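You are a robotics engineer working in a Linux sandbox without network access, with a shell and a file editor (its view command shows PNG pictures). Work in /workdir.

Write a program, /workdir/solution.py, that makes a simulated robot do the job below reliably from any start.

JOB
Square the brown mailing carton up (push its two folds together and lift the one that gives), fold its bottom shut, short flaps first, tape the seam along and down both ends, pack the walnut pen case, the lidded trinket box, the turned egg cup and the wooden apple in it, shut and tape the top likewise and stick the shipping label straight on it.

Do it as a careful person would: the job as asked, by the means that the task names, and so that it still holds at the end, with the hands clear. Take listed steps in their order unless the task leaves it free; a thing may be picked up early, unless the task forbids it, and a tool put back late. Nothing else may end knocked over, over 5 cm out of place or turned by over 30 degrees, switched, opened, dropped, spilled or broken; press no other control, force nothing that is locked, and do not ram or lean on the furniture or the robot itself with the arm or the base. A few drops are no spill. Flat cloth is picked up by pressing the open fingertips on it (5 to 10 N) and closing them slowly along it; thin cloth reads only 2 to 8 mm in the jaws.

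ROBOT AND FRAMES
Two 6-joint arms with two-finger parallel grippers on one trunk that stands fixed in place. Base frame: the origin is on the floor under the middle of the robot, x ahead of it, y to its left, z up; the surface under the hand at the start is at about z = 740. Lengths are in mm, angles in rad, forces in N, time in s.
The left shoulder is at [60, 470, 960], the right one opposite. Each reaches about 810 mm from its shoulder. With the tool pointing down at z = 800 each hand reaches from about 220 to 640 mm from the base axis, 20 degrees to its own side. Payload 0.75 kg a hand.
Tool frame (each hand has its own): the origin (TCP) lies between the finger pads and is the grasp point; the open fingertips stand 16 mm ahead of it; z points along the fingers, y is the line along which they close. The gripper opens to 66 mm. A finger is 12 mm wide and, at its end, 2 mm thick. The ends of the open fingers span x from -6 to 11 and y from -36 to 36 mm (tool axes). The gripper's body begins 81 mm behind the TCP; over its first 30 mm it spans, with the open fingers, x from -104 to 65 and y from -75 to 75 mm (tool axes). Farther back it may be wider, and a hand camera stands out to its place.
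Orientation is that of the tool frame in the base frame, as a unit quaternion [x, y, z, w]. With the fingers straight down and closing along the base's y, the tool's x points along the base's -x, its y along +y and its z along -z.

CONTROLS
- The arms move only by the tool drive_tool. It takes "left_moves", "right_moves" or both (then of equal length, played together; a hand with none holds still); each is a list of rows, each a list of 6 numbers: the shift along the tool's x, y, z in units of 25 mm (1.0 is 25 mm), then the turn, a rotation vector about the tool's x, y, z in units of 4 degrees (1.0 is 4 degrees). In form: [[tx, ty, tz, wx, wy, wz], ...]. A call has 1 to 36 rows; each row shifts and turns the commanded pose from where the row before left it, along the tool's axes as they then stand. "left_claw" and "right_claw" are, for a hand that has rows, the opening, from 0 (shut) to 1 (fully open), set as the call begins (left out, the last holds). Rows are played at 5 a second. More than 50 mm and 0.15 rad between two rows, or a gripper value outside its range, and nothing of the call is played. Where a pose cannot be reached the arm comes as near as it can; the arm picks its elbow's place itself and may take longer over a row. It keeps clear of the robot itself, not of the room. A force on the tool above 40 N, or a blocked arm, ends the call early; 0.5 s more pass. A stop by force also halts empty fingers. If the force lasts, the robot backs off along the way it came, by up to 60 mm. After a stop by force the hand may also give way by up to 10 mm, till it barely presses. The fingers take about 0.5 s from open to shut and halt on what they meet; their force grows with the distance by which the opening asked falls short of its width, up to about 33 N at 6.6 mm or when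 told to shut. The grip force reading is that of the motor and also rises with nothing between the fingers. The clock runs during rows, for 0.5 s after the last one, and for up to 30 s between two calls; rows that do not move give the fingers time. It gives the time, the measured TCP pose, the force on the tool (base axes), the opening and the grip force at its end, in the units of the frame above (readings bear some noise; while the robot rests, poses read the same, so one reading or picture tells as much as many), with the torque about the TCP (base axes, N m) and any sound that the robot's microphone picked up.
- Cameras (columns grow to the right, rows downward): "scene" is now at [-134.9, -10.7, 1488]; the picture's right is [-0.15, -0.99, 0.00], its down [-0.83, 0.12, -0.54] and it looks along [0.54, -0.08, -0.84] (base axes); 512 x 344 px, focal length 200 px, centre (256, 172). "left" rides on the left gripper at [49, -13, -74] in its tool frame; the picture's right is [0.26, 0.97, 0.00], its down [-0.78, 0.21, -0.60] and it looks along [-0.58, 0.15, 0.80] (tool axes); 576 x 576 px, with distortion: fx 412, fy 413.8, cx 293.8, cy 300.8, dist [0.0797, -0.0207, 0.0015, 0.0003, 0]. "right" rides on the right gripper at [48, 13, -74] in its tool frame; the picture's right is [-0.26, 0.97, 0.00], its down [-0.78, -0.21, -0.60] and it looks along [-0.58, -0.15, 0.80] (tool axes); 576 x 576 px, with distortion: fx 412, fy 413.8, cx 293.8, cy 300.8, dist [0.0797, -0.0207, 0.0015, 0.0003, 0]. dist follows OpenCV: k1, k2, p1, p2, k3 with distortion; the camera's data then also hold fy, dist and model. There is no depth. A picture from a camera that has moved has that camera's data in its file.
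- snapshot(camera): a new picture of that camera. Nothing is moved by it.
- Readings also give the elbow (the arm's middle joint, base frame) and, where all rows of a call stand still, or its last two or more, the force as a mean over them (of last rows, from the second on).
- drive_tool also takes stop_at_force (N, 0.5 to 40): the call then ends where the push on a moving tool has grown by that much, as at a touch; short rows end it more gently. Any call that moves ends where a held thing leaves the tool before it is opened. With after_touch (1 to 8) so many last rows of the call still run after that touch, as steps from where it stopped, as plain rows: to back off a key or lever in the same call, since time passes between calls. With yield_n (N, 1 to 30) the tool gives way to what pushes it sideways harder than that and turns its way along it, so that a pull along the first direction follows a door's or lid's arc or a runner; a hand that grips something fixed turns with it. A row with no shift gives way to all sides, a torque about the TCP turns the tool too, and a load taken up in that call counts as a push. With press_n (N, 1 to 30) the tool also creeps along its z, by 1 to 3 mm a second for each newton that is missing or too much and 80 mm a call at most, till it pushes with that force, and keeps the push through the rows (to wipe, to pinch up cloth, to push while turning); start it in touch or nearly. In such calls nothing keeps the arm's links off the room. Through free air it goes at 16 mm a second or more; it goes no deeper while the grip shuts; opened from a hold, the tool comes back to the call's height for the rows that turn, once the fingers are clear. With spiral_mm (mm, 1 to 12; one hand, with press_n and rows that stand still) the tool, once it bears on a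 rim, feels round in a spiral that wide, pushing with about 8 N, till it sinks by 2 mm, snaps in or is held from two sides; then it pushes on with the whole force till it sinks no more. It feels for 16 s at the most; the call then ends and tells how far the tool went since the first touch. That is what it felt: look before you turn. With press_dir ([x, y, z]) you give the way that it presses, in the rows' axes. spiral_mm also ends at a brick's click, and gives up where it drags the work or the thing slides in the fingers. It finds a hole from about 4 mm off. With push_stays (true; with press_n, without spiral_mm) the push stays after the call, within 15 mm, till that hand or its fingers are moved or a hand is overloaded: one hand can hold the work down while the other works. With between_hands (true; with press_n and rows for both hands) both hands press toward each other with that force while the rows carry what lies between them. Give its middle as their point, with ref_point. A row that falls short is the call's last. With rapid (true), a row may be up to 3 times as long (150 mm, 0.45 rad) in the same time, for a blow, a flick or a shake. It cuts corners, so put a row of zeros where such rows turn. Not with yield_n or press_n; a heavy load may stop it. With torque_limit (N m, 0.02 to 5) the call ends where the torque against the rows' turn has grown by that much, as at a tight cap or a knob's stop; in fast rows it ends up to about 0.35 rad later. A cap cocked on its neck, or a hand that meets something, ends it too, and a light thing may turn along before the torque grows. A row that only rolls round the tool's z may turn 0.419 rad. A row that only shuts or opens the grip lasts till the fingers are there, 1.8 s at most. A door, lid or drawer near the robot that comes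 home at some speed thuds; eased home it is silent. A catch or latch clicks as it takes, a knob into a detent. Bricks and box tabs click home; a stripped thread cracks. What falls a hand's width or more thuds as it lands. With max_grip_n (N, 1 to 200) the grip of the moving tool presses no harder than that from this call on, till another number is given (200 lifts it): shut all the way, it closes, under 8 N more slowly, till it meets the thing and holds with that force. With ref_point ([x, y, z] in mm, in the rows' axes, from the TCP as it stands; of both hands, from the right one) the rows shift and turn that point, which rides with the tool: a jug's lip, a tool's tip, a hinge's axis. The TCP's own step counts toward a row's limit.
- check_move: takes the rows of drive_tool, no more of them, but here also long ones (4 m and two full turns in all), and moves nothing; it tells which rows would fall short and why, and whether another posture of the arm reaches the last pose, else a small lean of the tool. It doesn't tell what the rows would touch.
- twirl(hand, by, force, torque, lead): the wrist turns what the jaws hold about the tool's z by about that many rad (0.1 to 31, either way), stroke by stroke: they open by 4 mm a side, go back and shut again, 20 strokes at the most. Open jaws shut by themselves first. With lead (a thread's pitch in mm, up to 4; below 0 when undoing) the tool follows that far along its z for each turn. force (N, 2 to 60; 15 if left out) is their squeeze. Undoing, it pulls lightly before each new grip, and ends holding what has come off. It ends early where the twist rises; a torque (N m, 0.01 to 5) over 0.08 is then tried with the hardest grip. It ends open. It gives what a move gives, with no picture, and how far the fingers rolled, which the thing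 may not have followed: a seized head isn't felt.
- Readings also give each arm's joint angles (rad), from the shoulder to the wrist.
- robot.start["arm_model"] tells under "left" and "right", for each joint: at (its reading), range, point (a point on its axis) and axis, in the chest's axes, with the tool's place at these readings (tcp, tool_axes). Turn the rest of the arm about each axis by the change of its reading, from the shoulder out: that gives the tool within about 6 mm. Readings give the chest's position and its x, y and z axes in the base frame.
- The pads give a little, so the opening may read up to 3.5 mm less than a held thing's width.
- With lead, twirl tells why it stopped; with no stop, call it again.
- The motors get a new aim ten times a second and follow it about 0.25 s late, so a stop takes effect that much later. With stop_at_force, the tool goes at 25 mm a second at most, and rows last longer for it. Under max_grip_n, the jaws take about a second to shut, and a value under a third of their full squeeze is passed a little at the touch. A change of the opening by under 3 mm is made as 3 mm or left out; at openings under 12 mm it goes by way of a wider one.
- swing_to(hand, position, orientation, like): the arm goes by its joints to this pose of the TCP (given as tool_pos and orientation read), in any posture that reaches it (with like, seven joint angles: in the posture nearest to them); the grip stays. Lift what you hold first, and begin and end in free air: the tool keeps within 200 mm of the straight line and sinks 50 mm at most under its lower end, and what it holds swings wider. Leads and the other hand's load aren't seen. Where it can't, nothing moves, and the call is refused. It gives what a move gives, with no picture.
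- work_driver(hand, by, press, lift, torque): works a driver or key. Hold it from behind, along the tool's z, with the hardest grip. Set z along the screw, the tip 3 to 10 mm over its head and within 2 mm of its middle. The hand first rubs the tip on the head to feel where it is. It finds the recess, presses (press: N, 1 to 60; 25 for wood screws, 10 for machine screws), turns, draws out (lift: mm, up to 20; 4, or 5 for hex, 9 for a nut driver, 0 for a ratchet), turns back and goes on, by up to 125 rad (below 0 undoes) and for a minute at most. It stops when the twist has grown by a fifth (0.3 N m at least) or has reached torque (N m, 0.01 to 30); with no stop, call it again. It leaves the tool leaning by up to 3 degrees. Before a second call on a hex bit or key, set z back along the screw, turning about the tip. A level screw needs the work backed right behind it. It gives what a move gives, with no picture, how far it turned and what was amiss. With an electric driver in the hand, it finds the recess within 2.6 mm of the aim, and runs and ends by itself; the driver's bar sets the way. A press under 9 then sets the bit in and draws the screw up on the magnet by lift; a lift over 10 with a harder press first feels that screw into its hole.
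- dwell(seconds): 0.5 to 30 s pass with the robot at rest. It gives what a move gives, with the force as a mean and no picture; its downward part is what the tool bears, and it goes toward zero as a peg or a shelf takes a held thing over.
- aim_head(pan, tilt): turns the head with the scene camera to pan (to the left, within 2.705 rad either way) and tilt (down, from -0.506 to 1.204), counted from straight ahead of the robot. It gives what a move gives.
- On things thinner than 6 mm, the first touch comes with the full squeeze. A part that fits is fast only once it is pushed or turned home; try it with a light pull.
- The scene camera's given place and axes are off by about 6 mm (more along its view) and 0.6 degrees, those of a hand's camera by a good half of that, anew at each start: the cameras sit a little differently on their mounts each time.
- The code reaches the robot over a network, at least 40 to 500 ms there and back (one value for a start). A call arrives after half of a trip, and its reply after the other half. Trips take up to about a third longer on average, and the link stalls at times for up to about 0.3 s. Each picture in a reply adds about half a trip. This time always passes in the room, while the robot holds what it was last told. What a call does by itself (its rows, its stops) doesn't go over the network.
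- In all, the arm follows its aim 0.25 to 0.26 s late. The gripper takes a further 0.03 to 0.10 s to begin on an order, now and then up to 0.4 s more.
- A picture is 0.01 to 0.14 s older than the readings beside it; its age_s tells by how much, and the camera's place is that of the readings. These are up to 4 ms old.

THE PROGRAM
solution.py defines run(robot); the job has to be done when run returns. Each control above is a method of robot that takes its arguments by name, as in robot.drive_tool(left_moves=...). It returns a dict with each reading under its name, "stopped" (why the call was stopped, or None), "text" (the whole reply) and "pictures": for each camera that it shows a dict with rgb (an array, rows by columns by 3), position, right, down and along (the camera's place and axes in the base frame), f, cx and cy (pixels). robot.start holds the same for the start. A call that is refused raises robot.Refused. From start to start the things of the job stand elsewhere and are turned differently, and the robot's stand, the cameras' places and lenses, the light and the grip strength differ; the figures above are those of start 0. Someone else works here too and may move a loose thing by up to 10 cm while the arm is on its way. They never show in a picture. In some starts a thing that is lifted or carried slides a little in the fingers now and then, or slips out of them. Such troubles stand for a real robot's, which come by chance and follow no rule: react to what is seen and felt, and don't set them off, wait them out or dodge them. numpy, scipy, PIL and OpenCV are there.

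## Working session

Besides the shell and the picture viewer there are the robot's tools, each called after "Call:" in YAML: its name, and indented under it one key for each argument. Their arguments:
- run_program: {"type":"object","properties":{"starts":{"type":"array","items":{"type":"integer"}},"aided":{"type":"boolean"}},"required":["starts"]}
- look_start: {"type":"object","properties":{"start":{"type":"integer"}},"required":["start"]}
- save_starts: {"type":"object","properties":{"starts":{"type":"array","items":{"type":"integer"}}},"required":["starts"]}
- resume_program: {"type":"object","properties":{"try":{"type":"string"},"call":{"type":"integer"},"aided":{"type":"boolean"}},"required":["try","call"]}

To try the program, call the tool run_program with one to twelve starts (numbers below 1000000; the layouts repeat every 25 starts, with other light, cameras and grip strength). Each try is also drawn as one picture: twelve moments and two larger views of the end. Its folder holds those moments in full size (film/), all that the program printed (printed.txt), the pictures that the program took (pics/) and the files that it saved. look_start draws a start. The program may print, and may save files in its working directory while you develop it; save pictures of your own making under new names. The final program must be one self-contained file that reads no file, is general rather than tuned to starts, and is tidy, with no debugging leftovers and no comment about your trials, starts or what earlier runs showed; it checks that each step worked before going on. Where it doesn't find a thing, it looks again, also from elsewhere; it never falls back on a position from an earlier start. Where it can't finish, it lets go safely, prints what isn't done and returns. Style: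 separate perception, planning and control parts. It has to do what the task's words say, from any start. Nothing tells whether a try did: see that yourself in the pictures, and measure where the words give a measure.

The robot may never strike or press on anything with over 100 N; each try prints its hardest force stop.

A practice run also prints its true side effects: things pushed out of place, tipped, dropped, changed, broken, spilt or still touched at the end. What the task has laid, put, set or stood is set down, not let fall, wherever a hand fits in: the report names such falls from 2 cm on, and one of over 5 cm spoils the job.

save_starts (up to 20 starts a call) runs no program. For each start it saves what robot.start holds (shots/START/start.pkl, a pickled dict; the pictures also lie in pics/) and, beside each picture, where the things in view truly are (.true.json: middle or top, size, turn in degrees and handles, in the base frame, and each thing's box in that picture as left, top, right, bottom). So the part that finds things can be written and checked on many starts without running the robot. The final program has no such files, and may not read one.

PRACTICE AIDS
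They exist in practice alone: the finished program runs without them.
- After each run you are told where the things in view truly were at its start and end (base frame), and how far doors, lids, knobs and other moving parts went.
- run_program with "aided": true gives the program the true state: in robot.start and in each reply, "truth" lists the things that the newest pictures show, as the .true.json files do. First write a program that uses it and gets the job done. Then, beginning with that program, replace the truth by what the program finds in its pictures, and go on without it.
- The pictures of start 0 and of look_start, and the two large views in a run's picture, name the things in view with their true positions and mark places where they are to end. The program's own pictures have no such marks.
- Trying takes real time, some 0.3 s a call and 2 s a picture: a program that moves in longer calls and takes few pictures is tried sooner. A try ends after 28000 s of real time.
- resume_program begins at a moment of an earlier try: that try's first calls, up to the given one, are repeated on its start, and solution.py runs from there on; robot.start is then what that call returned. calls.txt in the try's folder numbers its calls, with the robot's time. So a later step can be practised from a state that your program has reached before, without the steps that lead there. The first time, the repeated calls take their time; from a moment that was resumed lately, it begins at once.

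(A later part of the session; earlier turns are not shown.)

```bash
cd /workdir && cat src/40_paths.py src/42_routes.py src/44_poses.py
```

```text
# ======================================================================================
# Planning: paths
# ======================================================================================

ROW_TIME = 0.2


def straight_paths(ways, speed, least=1, spin=None):
    """Joint paths, one step a row, for {key: (arm, joints now, poses from the present one on)}.
    All ways have equally many poses and pass them together."""
    paths = {key: [q] for key, (_, q, _) in ways.items()}
    legs = len(next(iter(ways.values()))[2]) - 1
    step, spin = speed * ROW_TIME, spin or min(speed / 1000, 0.12)
    lengths = [max(max(np.array(way[k].apart(way[k + 1])) / [step, spin]) for _, _, way in ways.values())
               for k in range(legs)]
    lengths = np.maximum(lengths, least / legs)
    marks = np.r_[0, np.cumsum(lengths) + 1e-6 * np.arange(1, legs + 1)]
    for mark in np.linspace(0, marks[-1], int(np.ceil(marks[-1])) + 1)[1:]:
        k = min(np.searchsorted(marks, mark) - 1, legs - 1)
        for key, (arm, _, way) in ways.items():
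            pose = way[k].toward(way[k + 1], (mark - marks[k]) / (marks[k + 1] - marks[k]))
            q = arm.joints(pose, paths[key][-1])
            if q is None or arm.spare(q) < -0.04 or np.max(np.abs(q - paths[key][-1])) > 0.9:
                raise Failed(f"the {arm.name} arm can't pass {np.round(pose.p)}")
            paths[key].append(q)
    return {key: path[1:] for key, path in paths.items()}


def joint_path(arm, corners, speed=170.0):
    """A path through sets of joint angles, one step a row, easing in and out."""
    fine = np.concatenate([np.linspace(a, b, 24, endpoint=False) for a, b in zip(corners, corners[1:])]
                          + [corners[-1:]])
    poses = [arm.tool(q) for q in fine]
    steps = [max(*(np.array(a.apart(b)) / [speed * ROW_TIME, min(speed / 1400, 0.125)]), change / 0.14)
             for a, b, change in zip(poses, poses[1:], np.abs(np.diff(fine, axis=0)).max(axis=1))]
    marks = np.r_[0, np.cumsum(np.add(steps, 1e-6))]
    count = int(np.ceil(marks[-1])) + 2
    pace = np.cumsum(np.minimum(1, np.minimum(np.arange(count) + 1, count - np.arange(count)) / 2.5))
    return list(np.column_stack([np.interp(pace / pace[-1] * marks[-1], marks, joint)
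                                 for joint in fine.T]))


def looking(arm, eye, target, up, above):
    """The tool pose that puts the hand's camera at eye, with target that angle above the
    picture's middle, where the fingers hide less."""
    pose = Pose(eye, axes(target - eye, np.cross(target - eye, up))) @ arm.mount.inverse()
    return pose.turned(-above * pose.R[:, 1], eye)


def faces(way, points):
    """Whether the hand's camera has a good part of the points in view at the start of a way."""
    local = (way[0] @ way.arm.mount).inverse()(points)
    return np.mean(np.abs(local[:, :2]).max(axis=1) < 0.66 * local[:, 2]) > 0.2


def calibration_postures(arm, middle, count=8):
    """Postures that show the flat carton from many sides and tell most about the arm's errors."""
    rng, probe = np.random.default_rng(0), Arm(arm.name)
    marks = middle + np.array([[x, y, 0] for x in (-110, 110) for y in (-150, 150)])
    options = []
    for _ in range(6000):
        eye = middle + rng.uniform([-250, -400, 230], [150, 400, 450])
        up = rz(rng.uniform(0, 2 * np.pi))[:, 0]
        pose = looking(arm, eye, middle, up, -8 * DEG)
        q = arm.joints(pose)
        if (arm.spare(q) > 0.12 and q[2] < 2.45 and q[4] > 0.35 and abs(q[3]) < 1.5 and abs(q[5]) < 2.4
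                and 930 < pose.p[2] and 250 < pose.p[0] < 600 and pose.R[2, 2] < -0.2
                and 340 < np.linalg.norm(eye - middle) < 540):
            def seen(errors):
                probe.errors = errors
                local = camera_pose(probe, q).inverse()(marks)
                return (local[:, :2] / local[:, 2:]).ravel() * 412

            J = np.column_stack([seen(0.01 * e) - seen(0 * e) for e in np.diag(ERROR_SPREAD)]) * 100
            options.append((q, J.T @ J))
            if len(options) == 80:
                break
    chosen, information = [], np.eye(12)
    while options and len(chosen) < count:
        best = int(np.argmax([np.linalg.slogdet(information + gain)[1] for _, gain in options]))
        q, gain = options.pop(best)
        chosen.append(q)
        information += gain
    return chosen


def in_turn(start, postures):
    """The postures in an order that keeps the moves between them short."""
    left, ordered = list(postures), [start]
    while left:
        ordered.append(left.pop(int(np.argmin([np.abs(q - ordered[-1]).max() for q in left]))))
    return ordered[1:]


# ======================================================================================
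# Planning: keeping clear
# ======================================================================================

# Balls (x, y, z, radius) that cover a finger, counted from its inner face, and the gripper's body.
FINGER_BALLS = np.array([[3.8, 2, 11, 5], [4, 4, 2, 9], [4, 7, -12, 13], [-7, 12, -28, 13],
                         [11, 12, -28, 13], [-15, 16, -45, 15], [15, 16, -45, 15],
                         [-8, 16, -68, 16], [8, 16, -68, 16]])
BODY_BALLS = np.array([[x, y, -92, 18] for x in (-20, 12) for y in (-62, -31, 0, 31, 62)]
                      + [[x, y, -122, 25] for x in (-81, -53) for y in (-10, 10)]
                      + [[54, -10, -86, 19], [54, 10, -86, 19], [-10, 0, -122, 33],
                         [0, 0, -165, 38], [0, 0, -200, 40]])
FINGERS = 2 * len(FINGER_BALLS)


def balls_in(part):
    """Balls that cover a block."""
    radius = max(part.size.min() * 0.62, 14.0)
    counts = np.ceil(part.size / (1.62 * radius)).astype(int)
    grid = itertools.product(*[((np.arange(n) + 0.5) / n - 0.5) * s for n, s in zip(counts, part.size)])
    centres = part.pose(list(grid))
    return np.column_stack([centres, np.full(len(centres), radius)])


def hand_balls(gap, carried=()):
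    """The gripper, and the blocks that it carries, as balls in the tool's frame."""
    finger = FINGER_BALLS + [0, gap / 2, 0, 0]
    return np.concatenate([finger, finger * [1, -1, 1, 1], BODY_BALLS, *map(balls_in, carried)])


def arm_balls(arm, q, balls):
    """The hand's balls and the links' in the room."""
    tool, points, _ = arm.chain(q)
    links = np.r_[np.linspace(points[0], points[2], 6)[3:], np.linspace(points[2], points[3], 8)[1:-1]]
    return np.r_[np.column_stack([tool(balls[:, :3]), balls[:, 3]]),
                 np.column_stack([links, np.full(len(links), 34.0)])]


def dots(places):
    """Places as balls without a radius."""
    return np.pad(places, ((0, 0), (0, 1)))


def ball_gap(some, others):
    return np.min(cdist(some[:, :3], others[:, :3]) - some[:, 3:] - others[:, 3])


class Room:
    """What has to be kept clear of: blocks, and the balls of an arm."""

    def __init__(self, blocks, other=None):
        self.centres = np.array([part.pose.p for part in blocks])
        self.turns = np.array([part.pose.R for part in blocks])
        self.halves = np.array([part.size / 2 for part in blocks])
        self.rounding = np.array([[part.rounding] for part in blocks])
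        self.other = other

    def clearance(self, balls):
        local = (balls[None, :, :3] - self.centres[:, None]) @ self.turns
        beyond = np.abs(local) - self.halves[:, None]
        x, y, z = beyond[..., 0] + self.rounding, beyond[..., 1] + self.rounding, beyond[..., 2]
        side = np.hypot(np.maximum(x, 0), np.maximum(y, 0)) + np.minimum(np.maximum(x, y), 0) - self.rounding
        distance = np.hypot(np.maximum(side, 0), np.maximum(z, 0)) + np.minimum(np.maximum(side, z), 0)
        least = np.min(distance - balls[:, 3])
        if self.other is not None:
            least = min(least, ball_gap(balls, self.other) - 10)
        return least


def plan_route(arm, balls, start, goal, room, held=None, margin=22.0):
    """Sets of joint angles from start to goal between which the arm keeps clear. What it holds (name,
    pose on the tool) is kept upright; the gun on edge, as it would twist in the fingers if flat."""
    reach = np.array([600, 600, 450, 250, 250, 150.0])

    def clearance(q):
        leeway = 0.0
        if held:
            upright = arm.tool(q).R[2] @ held[1].R[:, 2]
            leeway = 0.55 - abs(upright) if held[0] == "tape gun" else upright - np.cos(35 * DEG)
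        return min(room.clearance(arm_balls(arm, q, balls)), margin + 150 * leeway)

    def length(corners):
        return sum(np.linalg.norm((b - a) * reach) for a, b in zip(corners, corners[1:]))

    ends = [(q, clearance(q) - 2) for q in (start, goal)]

    def free(a, b):
        count = int(length([a, b]) / 14) + 2
        for k in sorted(range(1, count + 1), key=lambda k: (k < count, -(k & -k))):
            q = a + (b - a) * k / count
            if clearance(q) < min(margin, *[room + 0.1 * length([q, end]) for end, room in ends]):
                return False
        return True

    def ways_out(q):
        tool = arm.tool(q)
        for back, up in ((0, 0), (50, 0), (0, 70), (60, 60), (0, 150), (120, 0), (50, 170), (30, 260)):
            out = arm.joints(tool.backed(back).shifted(Z * up), q)
            if back + up == 0:
                yield [q]
            elif arm.spare(out) > 0 and out[4] * np.sign(q[4]) > 0.2 and free(q, out):
                yield [q, out]

    def shortened(corners):
        kept = [0]
        while kept[-1] < len(corners) - 1:
            kept.append(next(k for k in range(len(corners) - 1, 0, -1)
                             if k == kept[-1] + 1 or free(corners[kept[-1]], corners[k])))
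        return [corners[k] for k in kept]

    if free(start, goal):
        return [start, goal]
    trees = [list(ways_out(start)), list(ways_out(goal))]
    for first, last in sorted(itertools.product(*trees), key=lambda pair: length(pair[0] + pair[1][::-1])):
        if free(first[-1], last[-1]):
            return first + last[::-1]

    # Trees of ways grow from both ends, toward postures chosen by chance, till they meet.
    rng, found = np.random.default_rng(0), []
    for attempt in range(4000):
        tree, opposite = trees if attempt % 2 else trees[::-1]
        spread = np.array([0.5, 0.5, 0.5, 0.9, 0.7, 1.0]) * min(0.5 + attempt / 800, 1.5)
        target = start + (goal - start) * rng.uniform() + spread * rng.normal(size=6) - [0, 0.3, 0, 0, 0, 0]
        branch = min(tree, key=lambda way: length([way[-1], target]))
        q = branch[-1] + (target - branch[-1]) * min(1, rng.uniform(60, 400) / length([branch[-1], target]))
        if arm.spare(q) > 0.02 and abs(q[4]) > 0.25 and free(branch[-1], q):
            tree.append(branch + [q])
            mate = min(opposite, key=lambda way: length([way[-1], q]))
            if free(q, mate[-1]):
                found.append(shortened((tree[-1] + mate[::-1])[::1 if attempt % 2 else -1]))
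        if len(found) >= 5 or found and attempt > 600:
            return min(found, key=length)
    raise Failed(f"the {arm.name} arm finds no clear way to {np.round(arm.tool(goal).p)}")


class Way:
    """Poses that an arm's tool is to pass with the fingers gap apart. start holds the joint
    angles for the first one. room is the least distance (mm) on the way from an obstacle, from
    the end of the arm's reach, or between the gripper's body and the table."""

    def __init__(self, arm, poses, gap, balls, room, cost=0.0, detail=None):
        self.arm, self.poses, self.gap, self.cost, self.detail = arm, poses, gap, cost, detail
        self.start, self.room, self.balls, chosen = None, -1000.0, [], None
        first = arm.joints(poses[0])
        for penalty in () if first is None else (0, 12):
            path = [other_wrist(first) if penalty else first]
            while len(path) < len(poses) and path[-1] is not None:
                path.append(arm.joints(poses[len(path)], path[-1]))
            if path[-1] is None:
                return
            if len(path) < 2 or np.abs(np.diff(path, axis=0)).max() < 1.3:
                spare = min(200 * min(min(arm.spare(q), abs(q[4]) - 0.15) for q in path), 60)
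                if min(spare, 25) - penalty > min(self.room, 25):
                    chosen, self.start, self.room = path, path[0], spare
            if self.room > 13:
                break
        if self.room > 0:
            self.balls = [arm_balls(arm, q, balls) for q in chosen]
            body = np.concatenate([each[FINGERS:FINGERS + len(BODY_BALLS)] for each in self.balls])
            self.room = min(self.room, room.clearance(np.concatenate(self.balls)),
                            np.min(body[:, 2] - body[:, 3]) - TABLE)

    def __getitem__(self, index):
        return self.poses[index]


def best_way(arm, options, gap, room, carried=(), enough=25.0):
    """Of options (cost, poses, detail), the way with the most room for its cost, or None."""
    best, top, balls = None, -np.inf, hand_balls(gap, carried)
    for cost, poses, detail in options:
        if enough - cost > top:
            way = Way(arm, poses, gap, balls, room, cost, detail)
            if way.room > 0 and min(way.room, enough) - cost > top:
                best, top = way, min(way.room, enough) - cost
    return best
# ======================================================================================
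# Planning: where the tool stands against the things (angles in degrees)
# ======================================================================================

WORK = Pose([366, -75, TABLE], rz(-48 * DEG))                    # where both hands reach the carton
TIPPED = Pose([390, -130, TABLE], rz(-68 * DEG) @ rx(-SQUARE))   # where it lies while it is turned over
PARKED = {"left": np.array([0.11, -0.22, 1.5, 0.62, 1.78, -1.48]),       # out of the way, watching the carton
          "right": np.array([-0.4, -0.26, 1.53, 0.57, 2.0, -1.85])}
SIGNS = (1, -1)
SPREAD = np.array([-68, 0, -68, 0])                              # the flaps while the carton is packed
UPRIGHT_GRIPS, ALL_GRIPS = (0, 8, 14, 20, 28), (0, 10, 20, 30, 40, 50)    # tilts of the tool

# The places in the carton, from its floor's middle. The gripper only fits in near the middle,
# so the last two items stand on the pen case.
SLOTS = {"pen case": (0, -9, 0), "trinket box": (0, 43, 0), "egg cup": (36, -9, 26), "apple": (-34, -9, 26)}


def tip_at(point, R, x=3.8, y=0.0, z=FINGERTIP):
    """The tool pose with orientation R whose spot (x, y, z) lies at point."""
    return Pose(point - R @ [x, y, z], R)


def edge_at(point, R, depth, sign=-1):
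    """As tip_at, for the fingers' edge that faces sign * x, depth behind the tips."""
    return tip_at(point, R, 3.8 + sign * (4.6 + 0.36 * depth), z=FINGERTIP - depth)


def stop_pose(place, out, height):
    """The shut fingers on the table, as a stop for the flat carton's left fold."""
    return tip_at(place([-LONG / 2 - 1 - out, -36, height]), place.R @ ry(-30 * DEG) @ axes(-Z, -Y), y=-2)


def fold_pose(place, lean, over=None):
    """The open fingers' edges on the right fold, leaning over it by over."""
    over = np.interp(lean, [10, 60, 78], [10, -5, -10]) if over is None else over
    fold = [LONG / 2 + 1 + SHORT * np.cos(lean * DEG), -10, 4.3 + SHORT * np.sin(lean * DEG)]
    return edge_at(place(fold), place.R @ ry((20 - over) * DEG) @ axes(-Z, X), np.interp(lean, [2, 60], [7, 12]))


def tips_on_flap(carton, k, angle, spot, R, face=-1, y=0.0):
    """The fingertips on a flap's outer (face -1) or inner face, at spot (along, from the crease)."""
    flap = carton.flap(k, 0, angle * DEG)
    normal = face * flap.R[:, 1]
    room = CARD / 2 + 4.6 * abs(normal @ R[:, 0]) + (0 if y else 2 * abs(normal @ R[:, 1]))
    return tip_at(flap([spot[0], 0, spot[1]]) + room * normal, R, y=y)


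def flap_stroke(carton, k, along, stages, toward, y=0.0):
    """Poses that fold a flap in by its outer face, from stages (angle, distance from the crease,
    lean of the tool). toward is the way of the tool's x in the crease's frame."""
    return [tips_on_flap(carton, k, angle, (along, distance),
                         carton.hinge(k).R @ rx(lean * DEG) @ axes(-Z, toward), y=y)
            for angle, distance, lean in stages]


def flap_spread(carton, k, angle, along, most):
    """The shut fingers that push a flap out: their edge on its free edge, later their tips on its face."""
    R = carton.hinge(k).R @ rx(np.clip(20 - 0.45 * angle, 20, most) * DEG) @ axes(-Z, Y)
    if angle < -20 - most:
        return tips_on_flap(carton, k, angle, (along, 50), R, 1)
    return edge_at(carton.flap(k, 0, angle * DEG)([along, CARD / 2, FLAP]), R, 21)


def flap_pinch(carton, k, angle, spot, side, sign):
    """The tips on both faces of a flap, coming from its free edge (side 0) or its +x end (90)."""
    z = ry(side * DEG) @ -Z
    return carton.flap(k, 0, angle * DEG) @ tip_at([spot[0], 0, spot[1]], axes(z, sign * np.cross(Y, z)))


def carry_path(carton, goal, lifts):
    """The carton's poses on its way to goal, its lowest corner lifts above the table meanwhile."""
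    corners = carton.placed(Pose()).boxes().reshape(-1, 3)
    between = [carton.pose.toward(goal.pose, share) for share in np.linspace(0, 1, len(lifts))]
    return ([carton.pose] + [pose.shifted(Z * (TABLE + lift - pose(corners)[:, 2].min()))
                             for pose, lift in zip(between, lifts)] + [goal.pose])


def drawn_back(pose, stages, axis):
    """The pose drawn back and leant about its fingertips, for each of stages (distance, lean)."""
    return [pose.backed(back).turned(axis * lean * DEG, pose.backed(back)(FINGERTIP * Z)) for back, lean in stages]


GUN_GRIP = tip_at(np.array([-40, -17, 13]), axes(-Z, X))     # the tool in the gun's frame


def gun_lift(pose, pull, swerve):
    """The lying gun's poses as it is lifted. So that it doesn't twist in the fingers, it is first
    rolled up on edge on its nose, which meanwhile slides nearer by pull and swerves to the right."""
    nose, stages = Pose([150, -62, 0]), ((0, 0, 0), (8, 6, 0), (13, 30, 0.5), (18, 58, 1))
    raised = [pose @ Pose(np.array([-pull, -swerve, 2]) * share) @ nose
              @ Pose(R=rz(-share * swerve / 190) @ ry(pitch * DEG) @ rx(roll * DEG)) @ nose.inverse()
              for pitch, roll, share in stages]
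    return raised + [raised[-1].shifted(55 * Z)]


def roller_pose(carton, x, z, rise):
    """The gun's pose with its roller at (x, 0, z) of the carton, its handle rise above the carton's -x."""
    R = carton.pose.R @ ry(rise * DEG) @ axes(-Y, X)
    return Pose(carton.pose([x, 0, z]) - R @ ROLLER, R)


def label_pinch(pose, side, sign):
    """The tips on the end of the label that hangs over its feeder, coming from that side of it."""
    R = ry(28 * DEG) @ rz(side * DEG) @ axes(X, sign * Y)
    return pose @ tip_at(np.array([-30 - abs(side) / 15, 0, FEEDER_TOP]), R)


def label_descent(pose, side, sign):
    """The tool's poses that bring the label's far end down first, then the rest, to pose."""
    length, R = 80 + abs(side) / 15, ry(25 * DEG) @ rz(side * DEG) @ axes(X, sign * Y)
    return [pose @ tip_at(np.array([50 - length * np.cos(a), 0, 2 + length * np.sin(a)]), R)
            for a in np.linspace(40, 3 + abs(side) / 6, 5) * DEG]


def alike(pose, symmetry):
    """The poses in which a thing stands just as in this one."""
    return [pose @ Pose(R=rz(a)) for a in np.arange(0, 2 * np.pi - 1e-6, symmetry or 15 * DEG)]


def grips(thing, tilts):
    """(cost, the tool's pose in the thing's frame) for the ways to hold an item, cheapest first."""
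    options = [(0.12 * tilt + 0.12 * abs(along) + (sign < 0) * 0.1,
                tip_at(np.array([along, 0, thing.hold]), ry(sign * tilt * DEG) @ axes(-Z, X),
                       z=FINGERTIP - thing.depth))
               for tilt in tilts for sign in SIGNS[:1 + (tilt > 0)]
               for along in ((0, 25, -25) if thing.symmetry else (0,))]
    return sorted(options, key=lambda option: option[0])
```

```bash
cd /workdir && cat src/46_planner.py
```

```text
# ======================================================================================
# Planning: the hands' ways for each part of the job
# ======================================================================================


class Planner:
    """Chooses ways for the two arms among the given blocks. Raises Failed where there is none."""

    def __init__(self, left, right, blocks):
        self.left, self.right, self.blocks = left, right, list(blocks)

    def way(self, what, arms, options, gap, parts=(), carried=(), enough=25.0):
        """The best of options (cost, poses, detail) for one of the arms, clear of parts too."""
        room, options = Room(self.blocks + list(parts)), list(options)
        ways = [best_way(arm, options, gap, room, carried, enough) for arm in arms]
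        if not any(ways):
            raise Failed(f"there is no room or reach to {what}")
        return max(filter(None, ways), key=lambda way: min(way.room, enough) - way.cost)

    def viewing(self, arms, target, distance, directions, parts):
        """A pose from which a hand's camera sees target, in one of the directions from it."""
        ways = []
        for arm in arms:
            options = [(k, [looking(arm, target + distance * unit(direction), target, up, 22 * DEG)], None)
                       for k, direction in enumerate(directions) for up in (Z, X, -X, Y, -Y)
                       if abs(unit(direction) @ up) < 0.95]
            ways.append(best_way(arm, options, FULL_GAP, Room(self.blocks + parts), enough=40))
        if not any(ways):
            raise Failed("there is no place to look from")
        return max(filter(None, ways), key=lambda way: min(way.room, 40) - way.cost)

    # ---- the carton

    def sliding(self, start, goal):
        """The open fingertips on the flat carton, from start to goal."""
        spots = [tip_at(np.array([SHORT / 2, 0, 10]), axes(-Z, sign * Y)) for sign in SIGNS]
        options = [(0, [(start @ spot).backed(60), start @ spot, goal @ spot], None) for spot in spots]
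        return self.way("slide the carton", [self.right, self.left], options, FULL_GAP)

    def squaring(self, place):
        """The ways of the hand that stops the left fold and of the one that lifts the right."""
        stop = [stop_pose(place, 8, 70), stop_pose(place, 2, 2), stop_pose(place, 2, 2).backed(170)]
        first = fold_pose(place, 2).shifted(8 * place.R[:, 0])
        lift = ([first.shifted(70 * Z), first] + [fold_pose(place, lean) for lean in (25, 50, 78)]
                + [fold_pose(place, lean, 58) for lean in (78, 110, 145)])
        return (self.way("stop the left fold", [self.left], [(0, stop, None)], 0),
                self.way("lift the right fold", [self.right], [(0, lift, None)], FULL_GAP))

    def standing_up(self, carton):
        """A pinch of the lying carton's upper wall that stands it at the place of work."""
        goal = carton.placed(WORK).resting()
        path, options = carry_path(carton, goal, [45, 45, 45, 42, 38, 32, 26, 20, 16]), []
        for sign in SIGNS:
            grip = carton.placed(Pose()).hinge(2) @ Pose([0, 0, -3], axes(-Z, sign * X))
            poses = (drawn_back(carton.pose @ grip, ((105, 30), (50, 18)), -carton.pose.R[:, 0])
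                     + [pose @ grip for pose in path]
                     + drawn_back(goal.pose @ grip, ((50, 10), (105, 25)), goal.pose.R[:, 0]))
            options.append((0, poses, goal))
        return self.way("stand the carton up", [self.right], options, 56)

    def tipping(self, carton):
        """The two hands' ways that clasp the carton's ends and lay it on its side. Their detail is
        the outward direction of the wall at each pose."""
        path, ways = carry_path(carton, carton.placed(TIPPED).resting(), [22] * 9), []
        for arm, end in ((self.left, -1), (self.right, 1)):
            options = []
            for roll, first, last in itertools.product(range(0, 360, 30), *[(0, -14, 14)] * 2):
                tilts = np.interp(np.arange(len(path)), [1, len(path) - 2], [first, last]) * DEG
                toward = rx(roll * DEG) @ Y
                poses = [pose @ tip_at(np.array([end * END, -24, 26]),
                                       axes(np.sin(tilt) * toward - end * np.cos(tilt) * X, toward),
                                       x=3.8 + 4.6 * np.clip(tilt / 0.1, -1, 1))
                         for pose, tilt in zip(path, tilts)]
                options.append((0.1 * abs(first - last), [poses[0].backed(25)] + poses + [poses[-1].backed(25)],
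                                [end * pose.R[:, 0] for pose in path]))
            ways.append(self.way("tip the carton over", [arm], options, 36))
        return ways

    def spreading(self, carton):
        """The ways that push both long flaps out from inside."""
        ways = []
        for arm, k, along in ((self.left, 2, 45), (self.right, 0, -45)):
            options = []
            for most in (42, 35, 28):
                poses = [flap_spread(carton, k, angle, along, most)
                         for angle in np.linspace(carton.flaps[0, k] / DEG + 14, -122, 10)]
                options.append((42 - most, [poses[0].shifted(45 * Z)] + poses, None))
            ways.append(self.way("spread the flaps", [arm], options, 0, carton.blocks(without=[k])))
        return ways

    def raising(self, carton):
        """The pinches that bring the spread long flaps upright again."""
        ways = []
        for arm, k in ((self.left, 2), (self.right, 0)):
            options = []
            for sign, side in itertools.product(SIGNS, (30, 15, 45)):
                poses = [flap_pinch(carton, k, angle, (50, FLAP - 24), side, sign)
                         for angle in np.linspace(carton.flaps[0, k] / DEG, 10, 9)]
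                options.append((0.3 * abs(side - 30), [poses[0].backed(50)] + poses, None))
            ways.append(self.way("raise the flaps", [arm], options, 26, carton.blocks(without=[k])))
        return ways

    def folding_short(self, carton):
        """The strokes that fold both short flaps: the left with shut fingers, the right with one
        of its open ones, so that it ends as a wedge between the flaps."""
        angles, parts = (-25, -10, 10, 30, 50, 70, 92), carton.blocks(without=[1, 3])
        shut, spread = [], []
        for sign, most in itertools.product(SIGNS, (80, 70, 60)):
            stages = zip(angles, (52, 50, 48, 47, 46, 44, 42), np.minimum((80, 80, 75, 58, 46, 42, 42), most))
            shut.append((0.5 * (80 - most), flap_stroke(carton, 3, 22, stages, sign * X), None))
            stages = zip(angles, (58, 58, 58, 59, 60, 62, 63), np.minimum((80, 80, 72, 55, 36, 16, 0), most))
            spread.append((0.5 * (80 - most), flap_stroke(carton, 1, -22, stages, sign * X, sign * 34), None))
        parts = [part for part in parts if part.size[0] > SHORT + 10]
        return (self.way("fold the near short flap", [self.left], shut, 0, parts),
                self.way("fold the far short flap", [self.right], spread, FULL_GAP, parts))

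    def pinching_long(self, carton):
        """The left hand's pinch on the end of its long flap, which folds that over the short ones."""
        options = []
        for side, sign in itertools.product((90, 70, 100), SIGNS):
            spot = ry(side * DEG) @ [0, 0, -26] + [LONG / 2 - 2.5, 0, FLAP - 14 * (side / 90) ** 2]
            poses = [flap_pinch(carton, 2, angle, spot[::2], side, sign)
                     for angle in [*np.linspace(carton.flaps[0, 2] / DEG, 62, 9), 40]]
            options.append((0.15 * abs(90 - side), [poses[0].backed(45)] + poses + [poses[-1].backed(45)], None))
        return self.way("pinch the long flap", [self.left], options, 24)

    def pushing_long(self, carton):
        """The right hand's stroke that folds the other long flap."""
        angles = np.linspace(min(carton.flaps[0, 0] / DEG, 30) - 16, 92, 9)
        stages = list(zip(angles, np.linspace(56, 52, 9), np.clip(85 - angles, 10, 36)))
        return self.way("fold the long flap", [self.right],
                        [(0, flap_stroke(carton, 0, -55, stages, sign * Y), None) for sign in SIGNS], 24)

    def pressing_long(self, carton):
        """The left hand's stroke that presses its half folded long flap home."""
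        angles = np.linspace(15, 91, 7)
        stages = list(zip(angles, [54] * 7, np.clip(85 - angles, 5, 45)))
        return self.way("press the long flap", [self.left],
                        [(0, flap_stroke(carton, 2, 60, stages, sign * X), None) for sign in SIGNS], 0)

    def holding_shut(self, carton):
        """The left hand's way down on both long flaps, a finger on each."""
        R = carton.pose.R @ ry(-15 * DEG) @ axes(-Z, -X)
        return self.way("hold the flaps down", [self.left],
                        [(0, [tip_at(carton.pose([-72, 0, LID + z]), R) for z in (68, 39, 27, 14, 0)], None)], FULL_GAP)

    def holding_aside(self, carton):
        """The left hand's way down on its long flap, out of the gun's path."""
        pose = tip_at(carton.pose([-60, 58, LID]), carton.pose.R @ rx(-35 * DEG) @ axes(-Z, -Y), x=-0.8)
        return self.way("hold the carton", [self.left], [(0, [pose.shifted(25 * Z), pose], None)], 40)

    # ---- tape and label

    def taking_gun(self, pose, grip=GUN_GRIP):
        """The way that lifts the gun. Its detail is the gun's pose once the fingers have shut,
        which turns it a little where the wrist can't roll to suit it."""
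        options = []
        for swerve, pull, twist in itertools.product((0, 30, 60, 90), (0, 30, 60), (0, 4, -4, 8, -8, 12, -12)):
            held = pose.turned(Z * twist * DEG, pose(grip.p))
            poses = [(held @ grip).backed(110)] + [each @ grip for each in gun_lift(held, pull, swerve)]
            options.append((0.1 * (pull + swerve) + abs(twist), poses, held))
        return self.way("take the tape gun", [self.right], options, 50, enough=15)

    def taping(self, carton, grip=GUN_GRIP):
        """The gun's way over the carton. Its detail is the handle's rise on the near wall."""
        out = END + ROLLER_RADIUS
        over = [(out + 15, 0, 100), (out, -6, 138), (out, 25, 138), (out, 50, 120), (85, 64, 90), (85, 64, 70), (85, 64, 50),
                (-90, 64, 50)]
        options = [(0.3 * rise, [roller_pose(carton, *stage) @ grip for stage in
                                 over + [(-out, 45, rise), (-out, -4, rise), (-out, -4, 62), (-out - 50, 10, 62)]], rise)
                   for rise in (20, 28, 36)]
        return self.way("tape the seam", [self.right], options, GUN.width, carried=GUN.blocks_at(grip.inverse()))

    def labelling(self, pose, carton):
        """The ways that take the label and bring it down, and that of the hand that presses it.
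        Their detail is the label's pose on the carton."""
        plans = []
        for (arm, other), sign, side in itertools.product(((self.left, self.right), (self.right, self.left)),
                                                          SIGNS, (0, 15, -15, 30, -30, 45, -45, 60, -60)):
            pinch = label_pinch(pose, side, sign)
            takes = [(0.2 * (70 - back), [pinch.backed(back), pinch, pinch.shifted(pose.R @ [-8, 0, 20]),
                                          pinch.shifted(100 * Z).backed(back - 20)], None) for back in (70, 40)]
            take = best_way(arm, takes, 30, Room(self.blocks + carton.blocks()), enough=15)
            for heading, flap in itertools.product((0, np.pi), SIGNS) if take else ():
                goal = carton.pose @ Pose([0, 33 * flap, LID], rz(heading))
                descent = label_descent(goal, side, sign)
                lay = best_way(arm, [(0, [descent[0].shifted(25 * Z)] + descent + [descent[-1].backed(90)], goal)],
                               8, Room(self.blocks))
                presses = [(0, [goal @ tip_at(np.array([x, 0, z]), ry(15 * DEG) @ axes(-Z, turned * X))
                                for x, z in ((38, 30), (38, 0), (-40, 0))], goal) for turned in SIGNS]
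                press = best_way(other, presses, 30, Room(self.blocks))
                if lay and press and ball_gap(lay.balls[-2], press.balls[1]) > 5:
                    ways = take, lay, press
                    merit = sum(min(way.room, 15) - way.cost - 4 * (way.start[4] < 0) for way in ways)
                    plans.append((merit - 0.15 * abs(side) + flap, ways))
        if not plans:
            raise Failed("there is no room or reach to move the label")
        return max(plans, key=lambda plan: plan[0])[1]

    # ---- the items

    def takes(self, thing, pose, room, tilts):
        """(the tool's pose on the item, way) for the ways to take it, cheapest first. A way's detail
        is the item's pose."""
        for (cost, grip), arm in itertools.product(grips(thing, tilts), (self.right, self.left)):
            options = ((cost, [(each @ grip).backed(105), each @ grip, (each @ grip).shifted(45 * Z)], each)
                       for each in alike(pose, thing.symmetry) if arm.may_reach(pose.p))
            take = best_way(arm, options, min(thing.width + 18, FULL_GAP), room, enough=12)
            if take:
                yield grip, take

    def putting(self, arm, thing, grip, goals, parts, rise=20):
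        """The way that sets an item, held by grip, at the best of goals (cost, pose), or None."""
        options = ((cost, [(each @ grip).shifted(35 * Z).backed(rise), (each @ grip).shifted(35 * Z),
                           each @ grip, (each @ grip).backed(rise + 45)], each)
                   for cost, goal in goals if arm.may_reach(goal.p) for each in alike(goal, thing.symmetry))
        return best_way(arm, options, thing.width + 8, Room(self.blocks + parts), enough=12)

    def moving(self, thing, pose, goals, parts, tilts, rise=20):
        """The ways that take an item at pose and set it at the best of goals (cost, pose), or None."""
        best, top = None, -np.inf
        for grip, take in self.takes(thing, pose, Room(self.blocks + parts), tilts) if goals else ():
            if 24 - take.cost - goals[0][0] <= top:
                break
            put = self.putting(take.arm, thing, grip, goals, parts, rise)
            if put and put.start[4] * take.start[4] > 0:
                score = min(take.room, 12) + min(put.room, 12) - take.cost - put.cost
                if score > top:
                    best, top = (take, put), score
        return best

    def raking(self, thing, pose, parts):
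        """The way of open fingers that draw a long item nearer by its far edge. Its detail holds
        the item's poses on the way."""
        room, options = Room(self.blocks + parts), []
        for each, distance in itertools.product(alike(pose, np.pi), (130, 100, 70, 45, 25)):
            pull = -distance * each.R[:, 1]
            track = [each.shifted(pull * share) for share in np.linspace(0, 1, 5)]
            gain = np.linalg.norm(each.p - self.right.shoulder) - np.linalg.norm(track[-1].p - self.right.shoulder)
            if gain > 0.3 * distance and room.clearance(dots(np.concatenate([on(thing.skin) for on in track[1:]]))) > 6:
                for tilt, sign in itertools.product((25, 33, 41, 48), SIGNS):
                    edge = edge_at(each([0, 20, 26]), each.R @ rx(tilt * DEG) @ axes(-Z, sign * Y), 18, -sign)
                    behind = edge.shifted(12 * each.R[:, 1])
                    options.append((0.3 * tilt - 0.15 * gain + 10, [behind.shifted(60 * Z), behind, edge.shifted(pull),
                                                                   behind.shifted(pull + 60 * Z)], track))
        return self.way("draw the item nearer", [self.right, self.left], options, FULL_GAP, parts)


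# ======================================================================================
# Planning: the use of the table
# ======================================================================================


def later_ways(planner):
    """The ways and the carton's blocks for all that is done to it once it stands."""
    open_down = Carton(WORK).resting()
    open_up = open_down.folded(90).over().placed(WORK).resting()
    tipped = open_down.folded(90).placed(TIPPED).resting()
    ways = [*planner.tipping(open_down.folded(90)), planner.standing_up(tipped.over()),
            *planner.spreading(open_up), *planner.raising(open_up.folded(SPREAD)),
            *planner.folding_short(open_up), planner.pinching_long(open_up), planner.taping(open_up)]
    under_flaps = block([-END - 15, -SHORT - 15, 0], [END + 15, SHORT + 15, HEIGHT]).placed(WORK)
    return ways, open_down.blocks() + tipped.blocks() + [under_flaps]


def early_ways(planner, start, place):
    """The same for sliding the flat carton from start to place, squaring it and standing it up."""
    slid = place @ Pose([-30, 0, 0])
    ways = [*planner.squaring(place), planner.standing_up(lying_carton(slid, SQUARE))]
    cartons = [lying_carton(each, lean * DEG) for each, lean in ((place, 45), (place, 90), (slid, 115), (slid, 145))]
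    if place is not start:
        ways.append(planner.sliding(start, place))
        cartons += [lying_carton(start.toward(place, share), FLAT_LEAN) for share in (0.35, 0.7, 1)]
    return ways, [part for carton in cartons for part in carton.blocks()]


def swept_room(ways, blocks):
    """The room that ways and blocks take up as low down as things stand."""
    balls = np.concatenate([each for way in ways for each in way.balls])
    return Room(blocks, balls[balls[:, 2] - balls[:, 3] < TABLE + 90])


def intrudes(room, name, pose, margin=12.0):
    return room.clearance(dots(pose(THINGS[name].skin))) < margin


def plan_workplace(left, right, fixtures, things, start):
    """Where the flat carton, now at start, is best squared up: that place, and the ways and
    blocks that need room for it."""
    bare = Planner(left, right, fixtures + blocks_of(things, ITEMS))
    stuck = ["label"] + [name for name in ITEMS
                         if not any(bare.takes(THINGS[name], things[name], Room(bare.blocks), ALL_GRIPS))]
    turns = np.unique(np.clip(wrap(-85 * DEG - start.yaw), *np.outer([-1, 1], [0, 10, 20, 30]) * DEG))
    places = sorted([(8 + 0.04 * np.hypot(x - start.p[0], y - start.p[1]) + 0.3 * abs(by) / DEG,
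                      on_table(x, y, start.yaw + by))
                     for x in range(370, 441, 12) for y in range(-230, -79, 15) for by in turns],
                    key=lambda each: each[0])
    best, least = None, np.inf
    for fixed, extra in ((stuck + ["tape gun"], 0), (stuck, 30)):
        planner = Planner(left, right, fixtures + blocks_of({name: things[name] for name in fixed}))
        later = None
        for cost, place in [(0, start)] + places:
            if extra + cost >= least:
                break
            try:
                ways, blocks = early_ways(planner, start, place)
                later = later or later_ways(planner)
            except Failed:
                continue
            if not any(intrudes(Room(blocks), name, things[name], 6) for name in fixed):
                room = swept_room(ways + later[0], blocks + later[1])
                loose = [name for name in things if name not in fixed and intrudes(room, name, things[name])]
                cost += extra + 3 * len(loose) + 2 * max(0, 15 - min(way.room for way in ways))
                if cost < least:
                    best, least = (place, ways + later[0], blocks + later[1], loose), cost
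    if best is None:
        raise Failed("there is no place to square the carton up")
    return best


def free_spots(name, pose, table, rooms, count):
    """(cost, pose) for the best places on the table, clear of rooms, where a thing that is now at
    pose could stand. Cheap are those that the right arm, which packs, reaches with ease."""
    thing, shoulder, spots = THINGS[name], Arm("right").shoulder, []
    for x, y in itertools.product(range(240, 660, 20), range(-800, 400, 20)):
        outward = np.array([x, y]) - shoulder[:2]
        cost = np.clip(0.08 * (np.linalg.norm(outward) - 520), 0, 12) + 0.006 * np.hypot(x - pose.p[0], y - pose.p[1])
        yaws = np.arctan2(*outward[::-1]) + np.array([0, 0.5, -0.5, SQUARE]) if name == "pen case" else [pose.yaw]
        spots += [(cost + k, on_table(x, y, yaw)) for k, yaw in enumerate(yaws)]
    rim = cv2.convexHull(np.float32(thing.skin[:, :2]))[:, 0]
    free = ((cost, spot) for cost, spot in sorted(spots, key=lambda each: each[0])
            if all(cv2.pointPolygonTest(table, tuple(spot([*xy, 0])[:2]), True) > 4 for xy in rim)
            and not any(intrudes(room, name, spot, 22) for room in rooms))
    return list(itertools.islice(free, count))
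```

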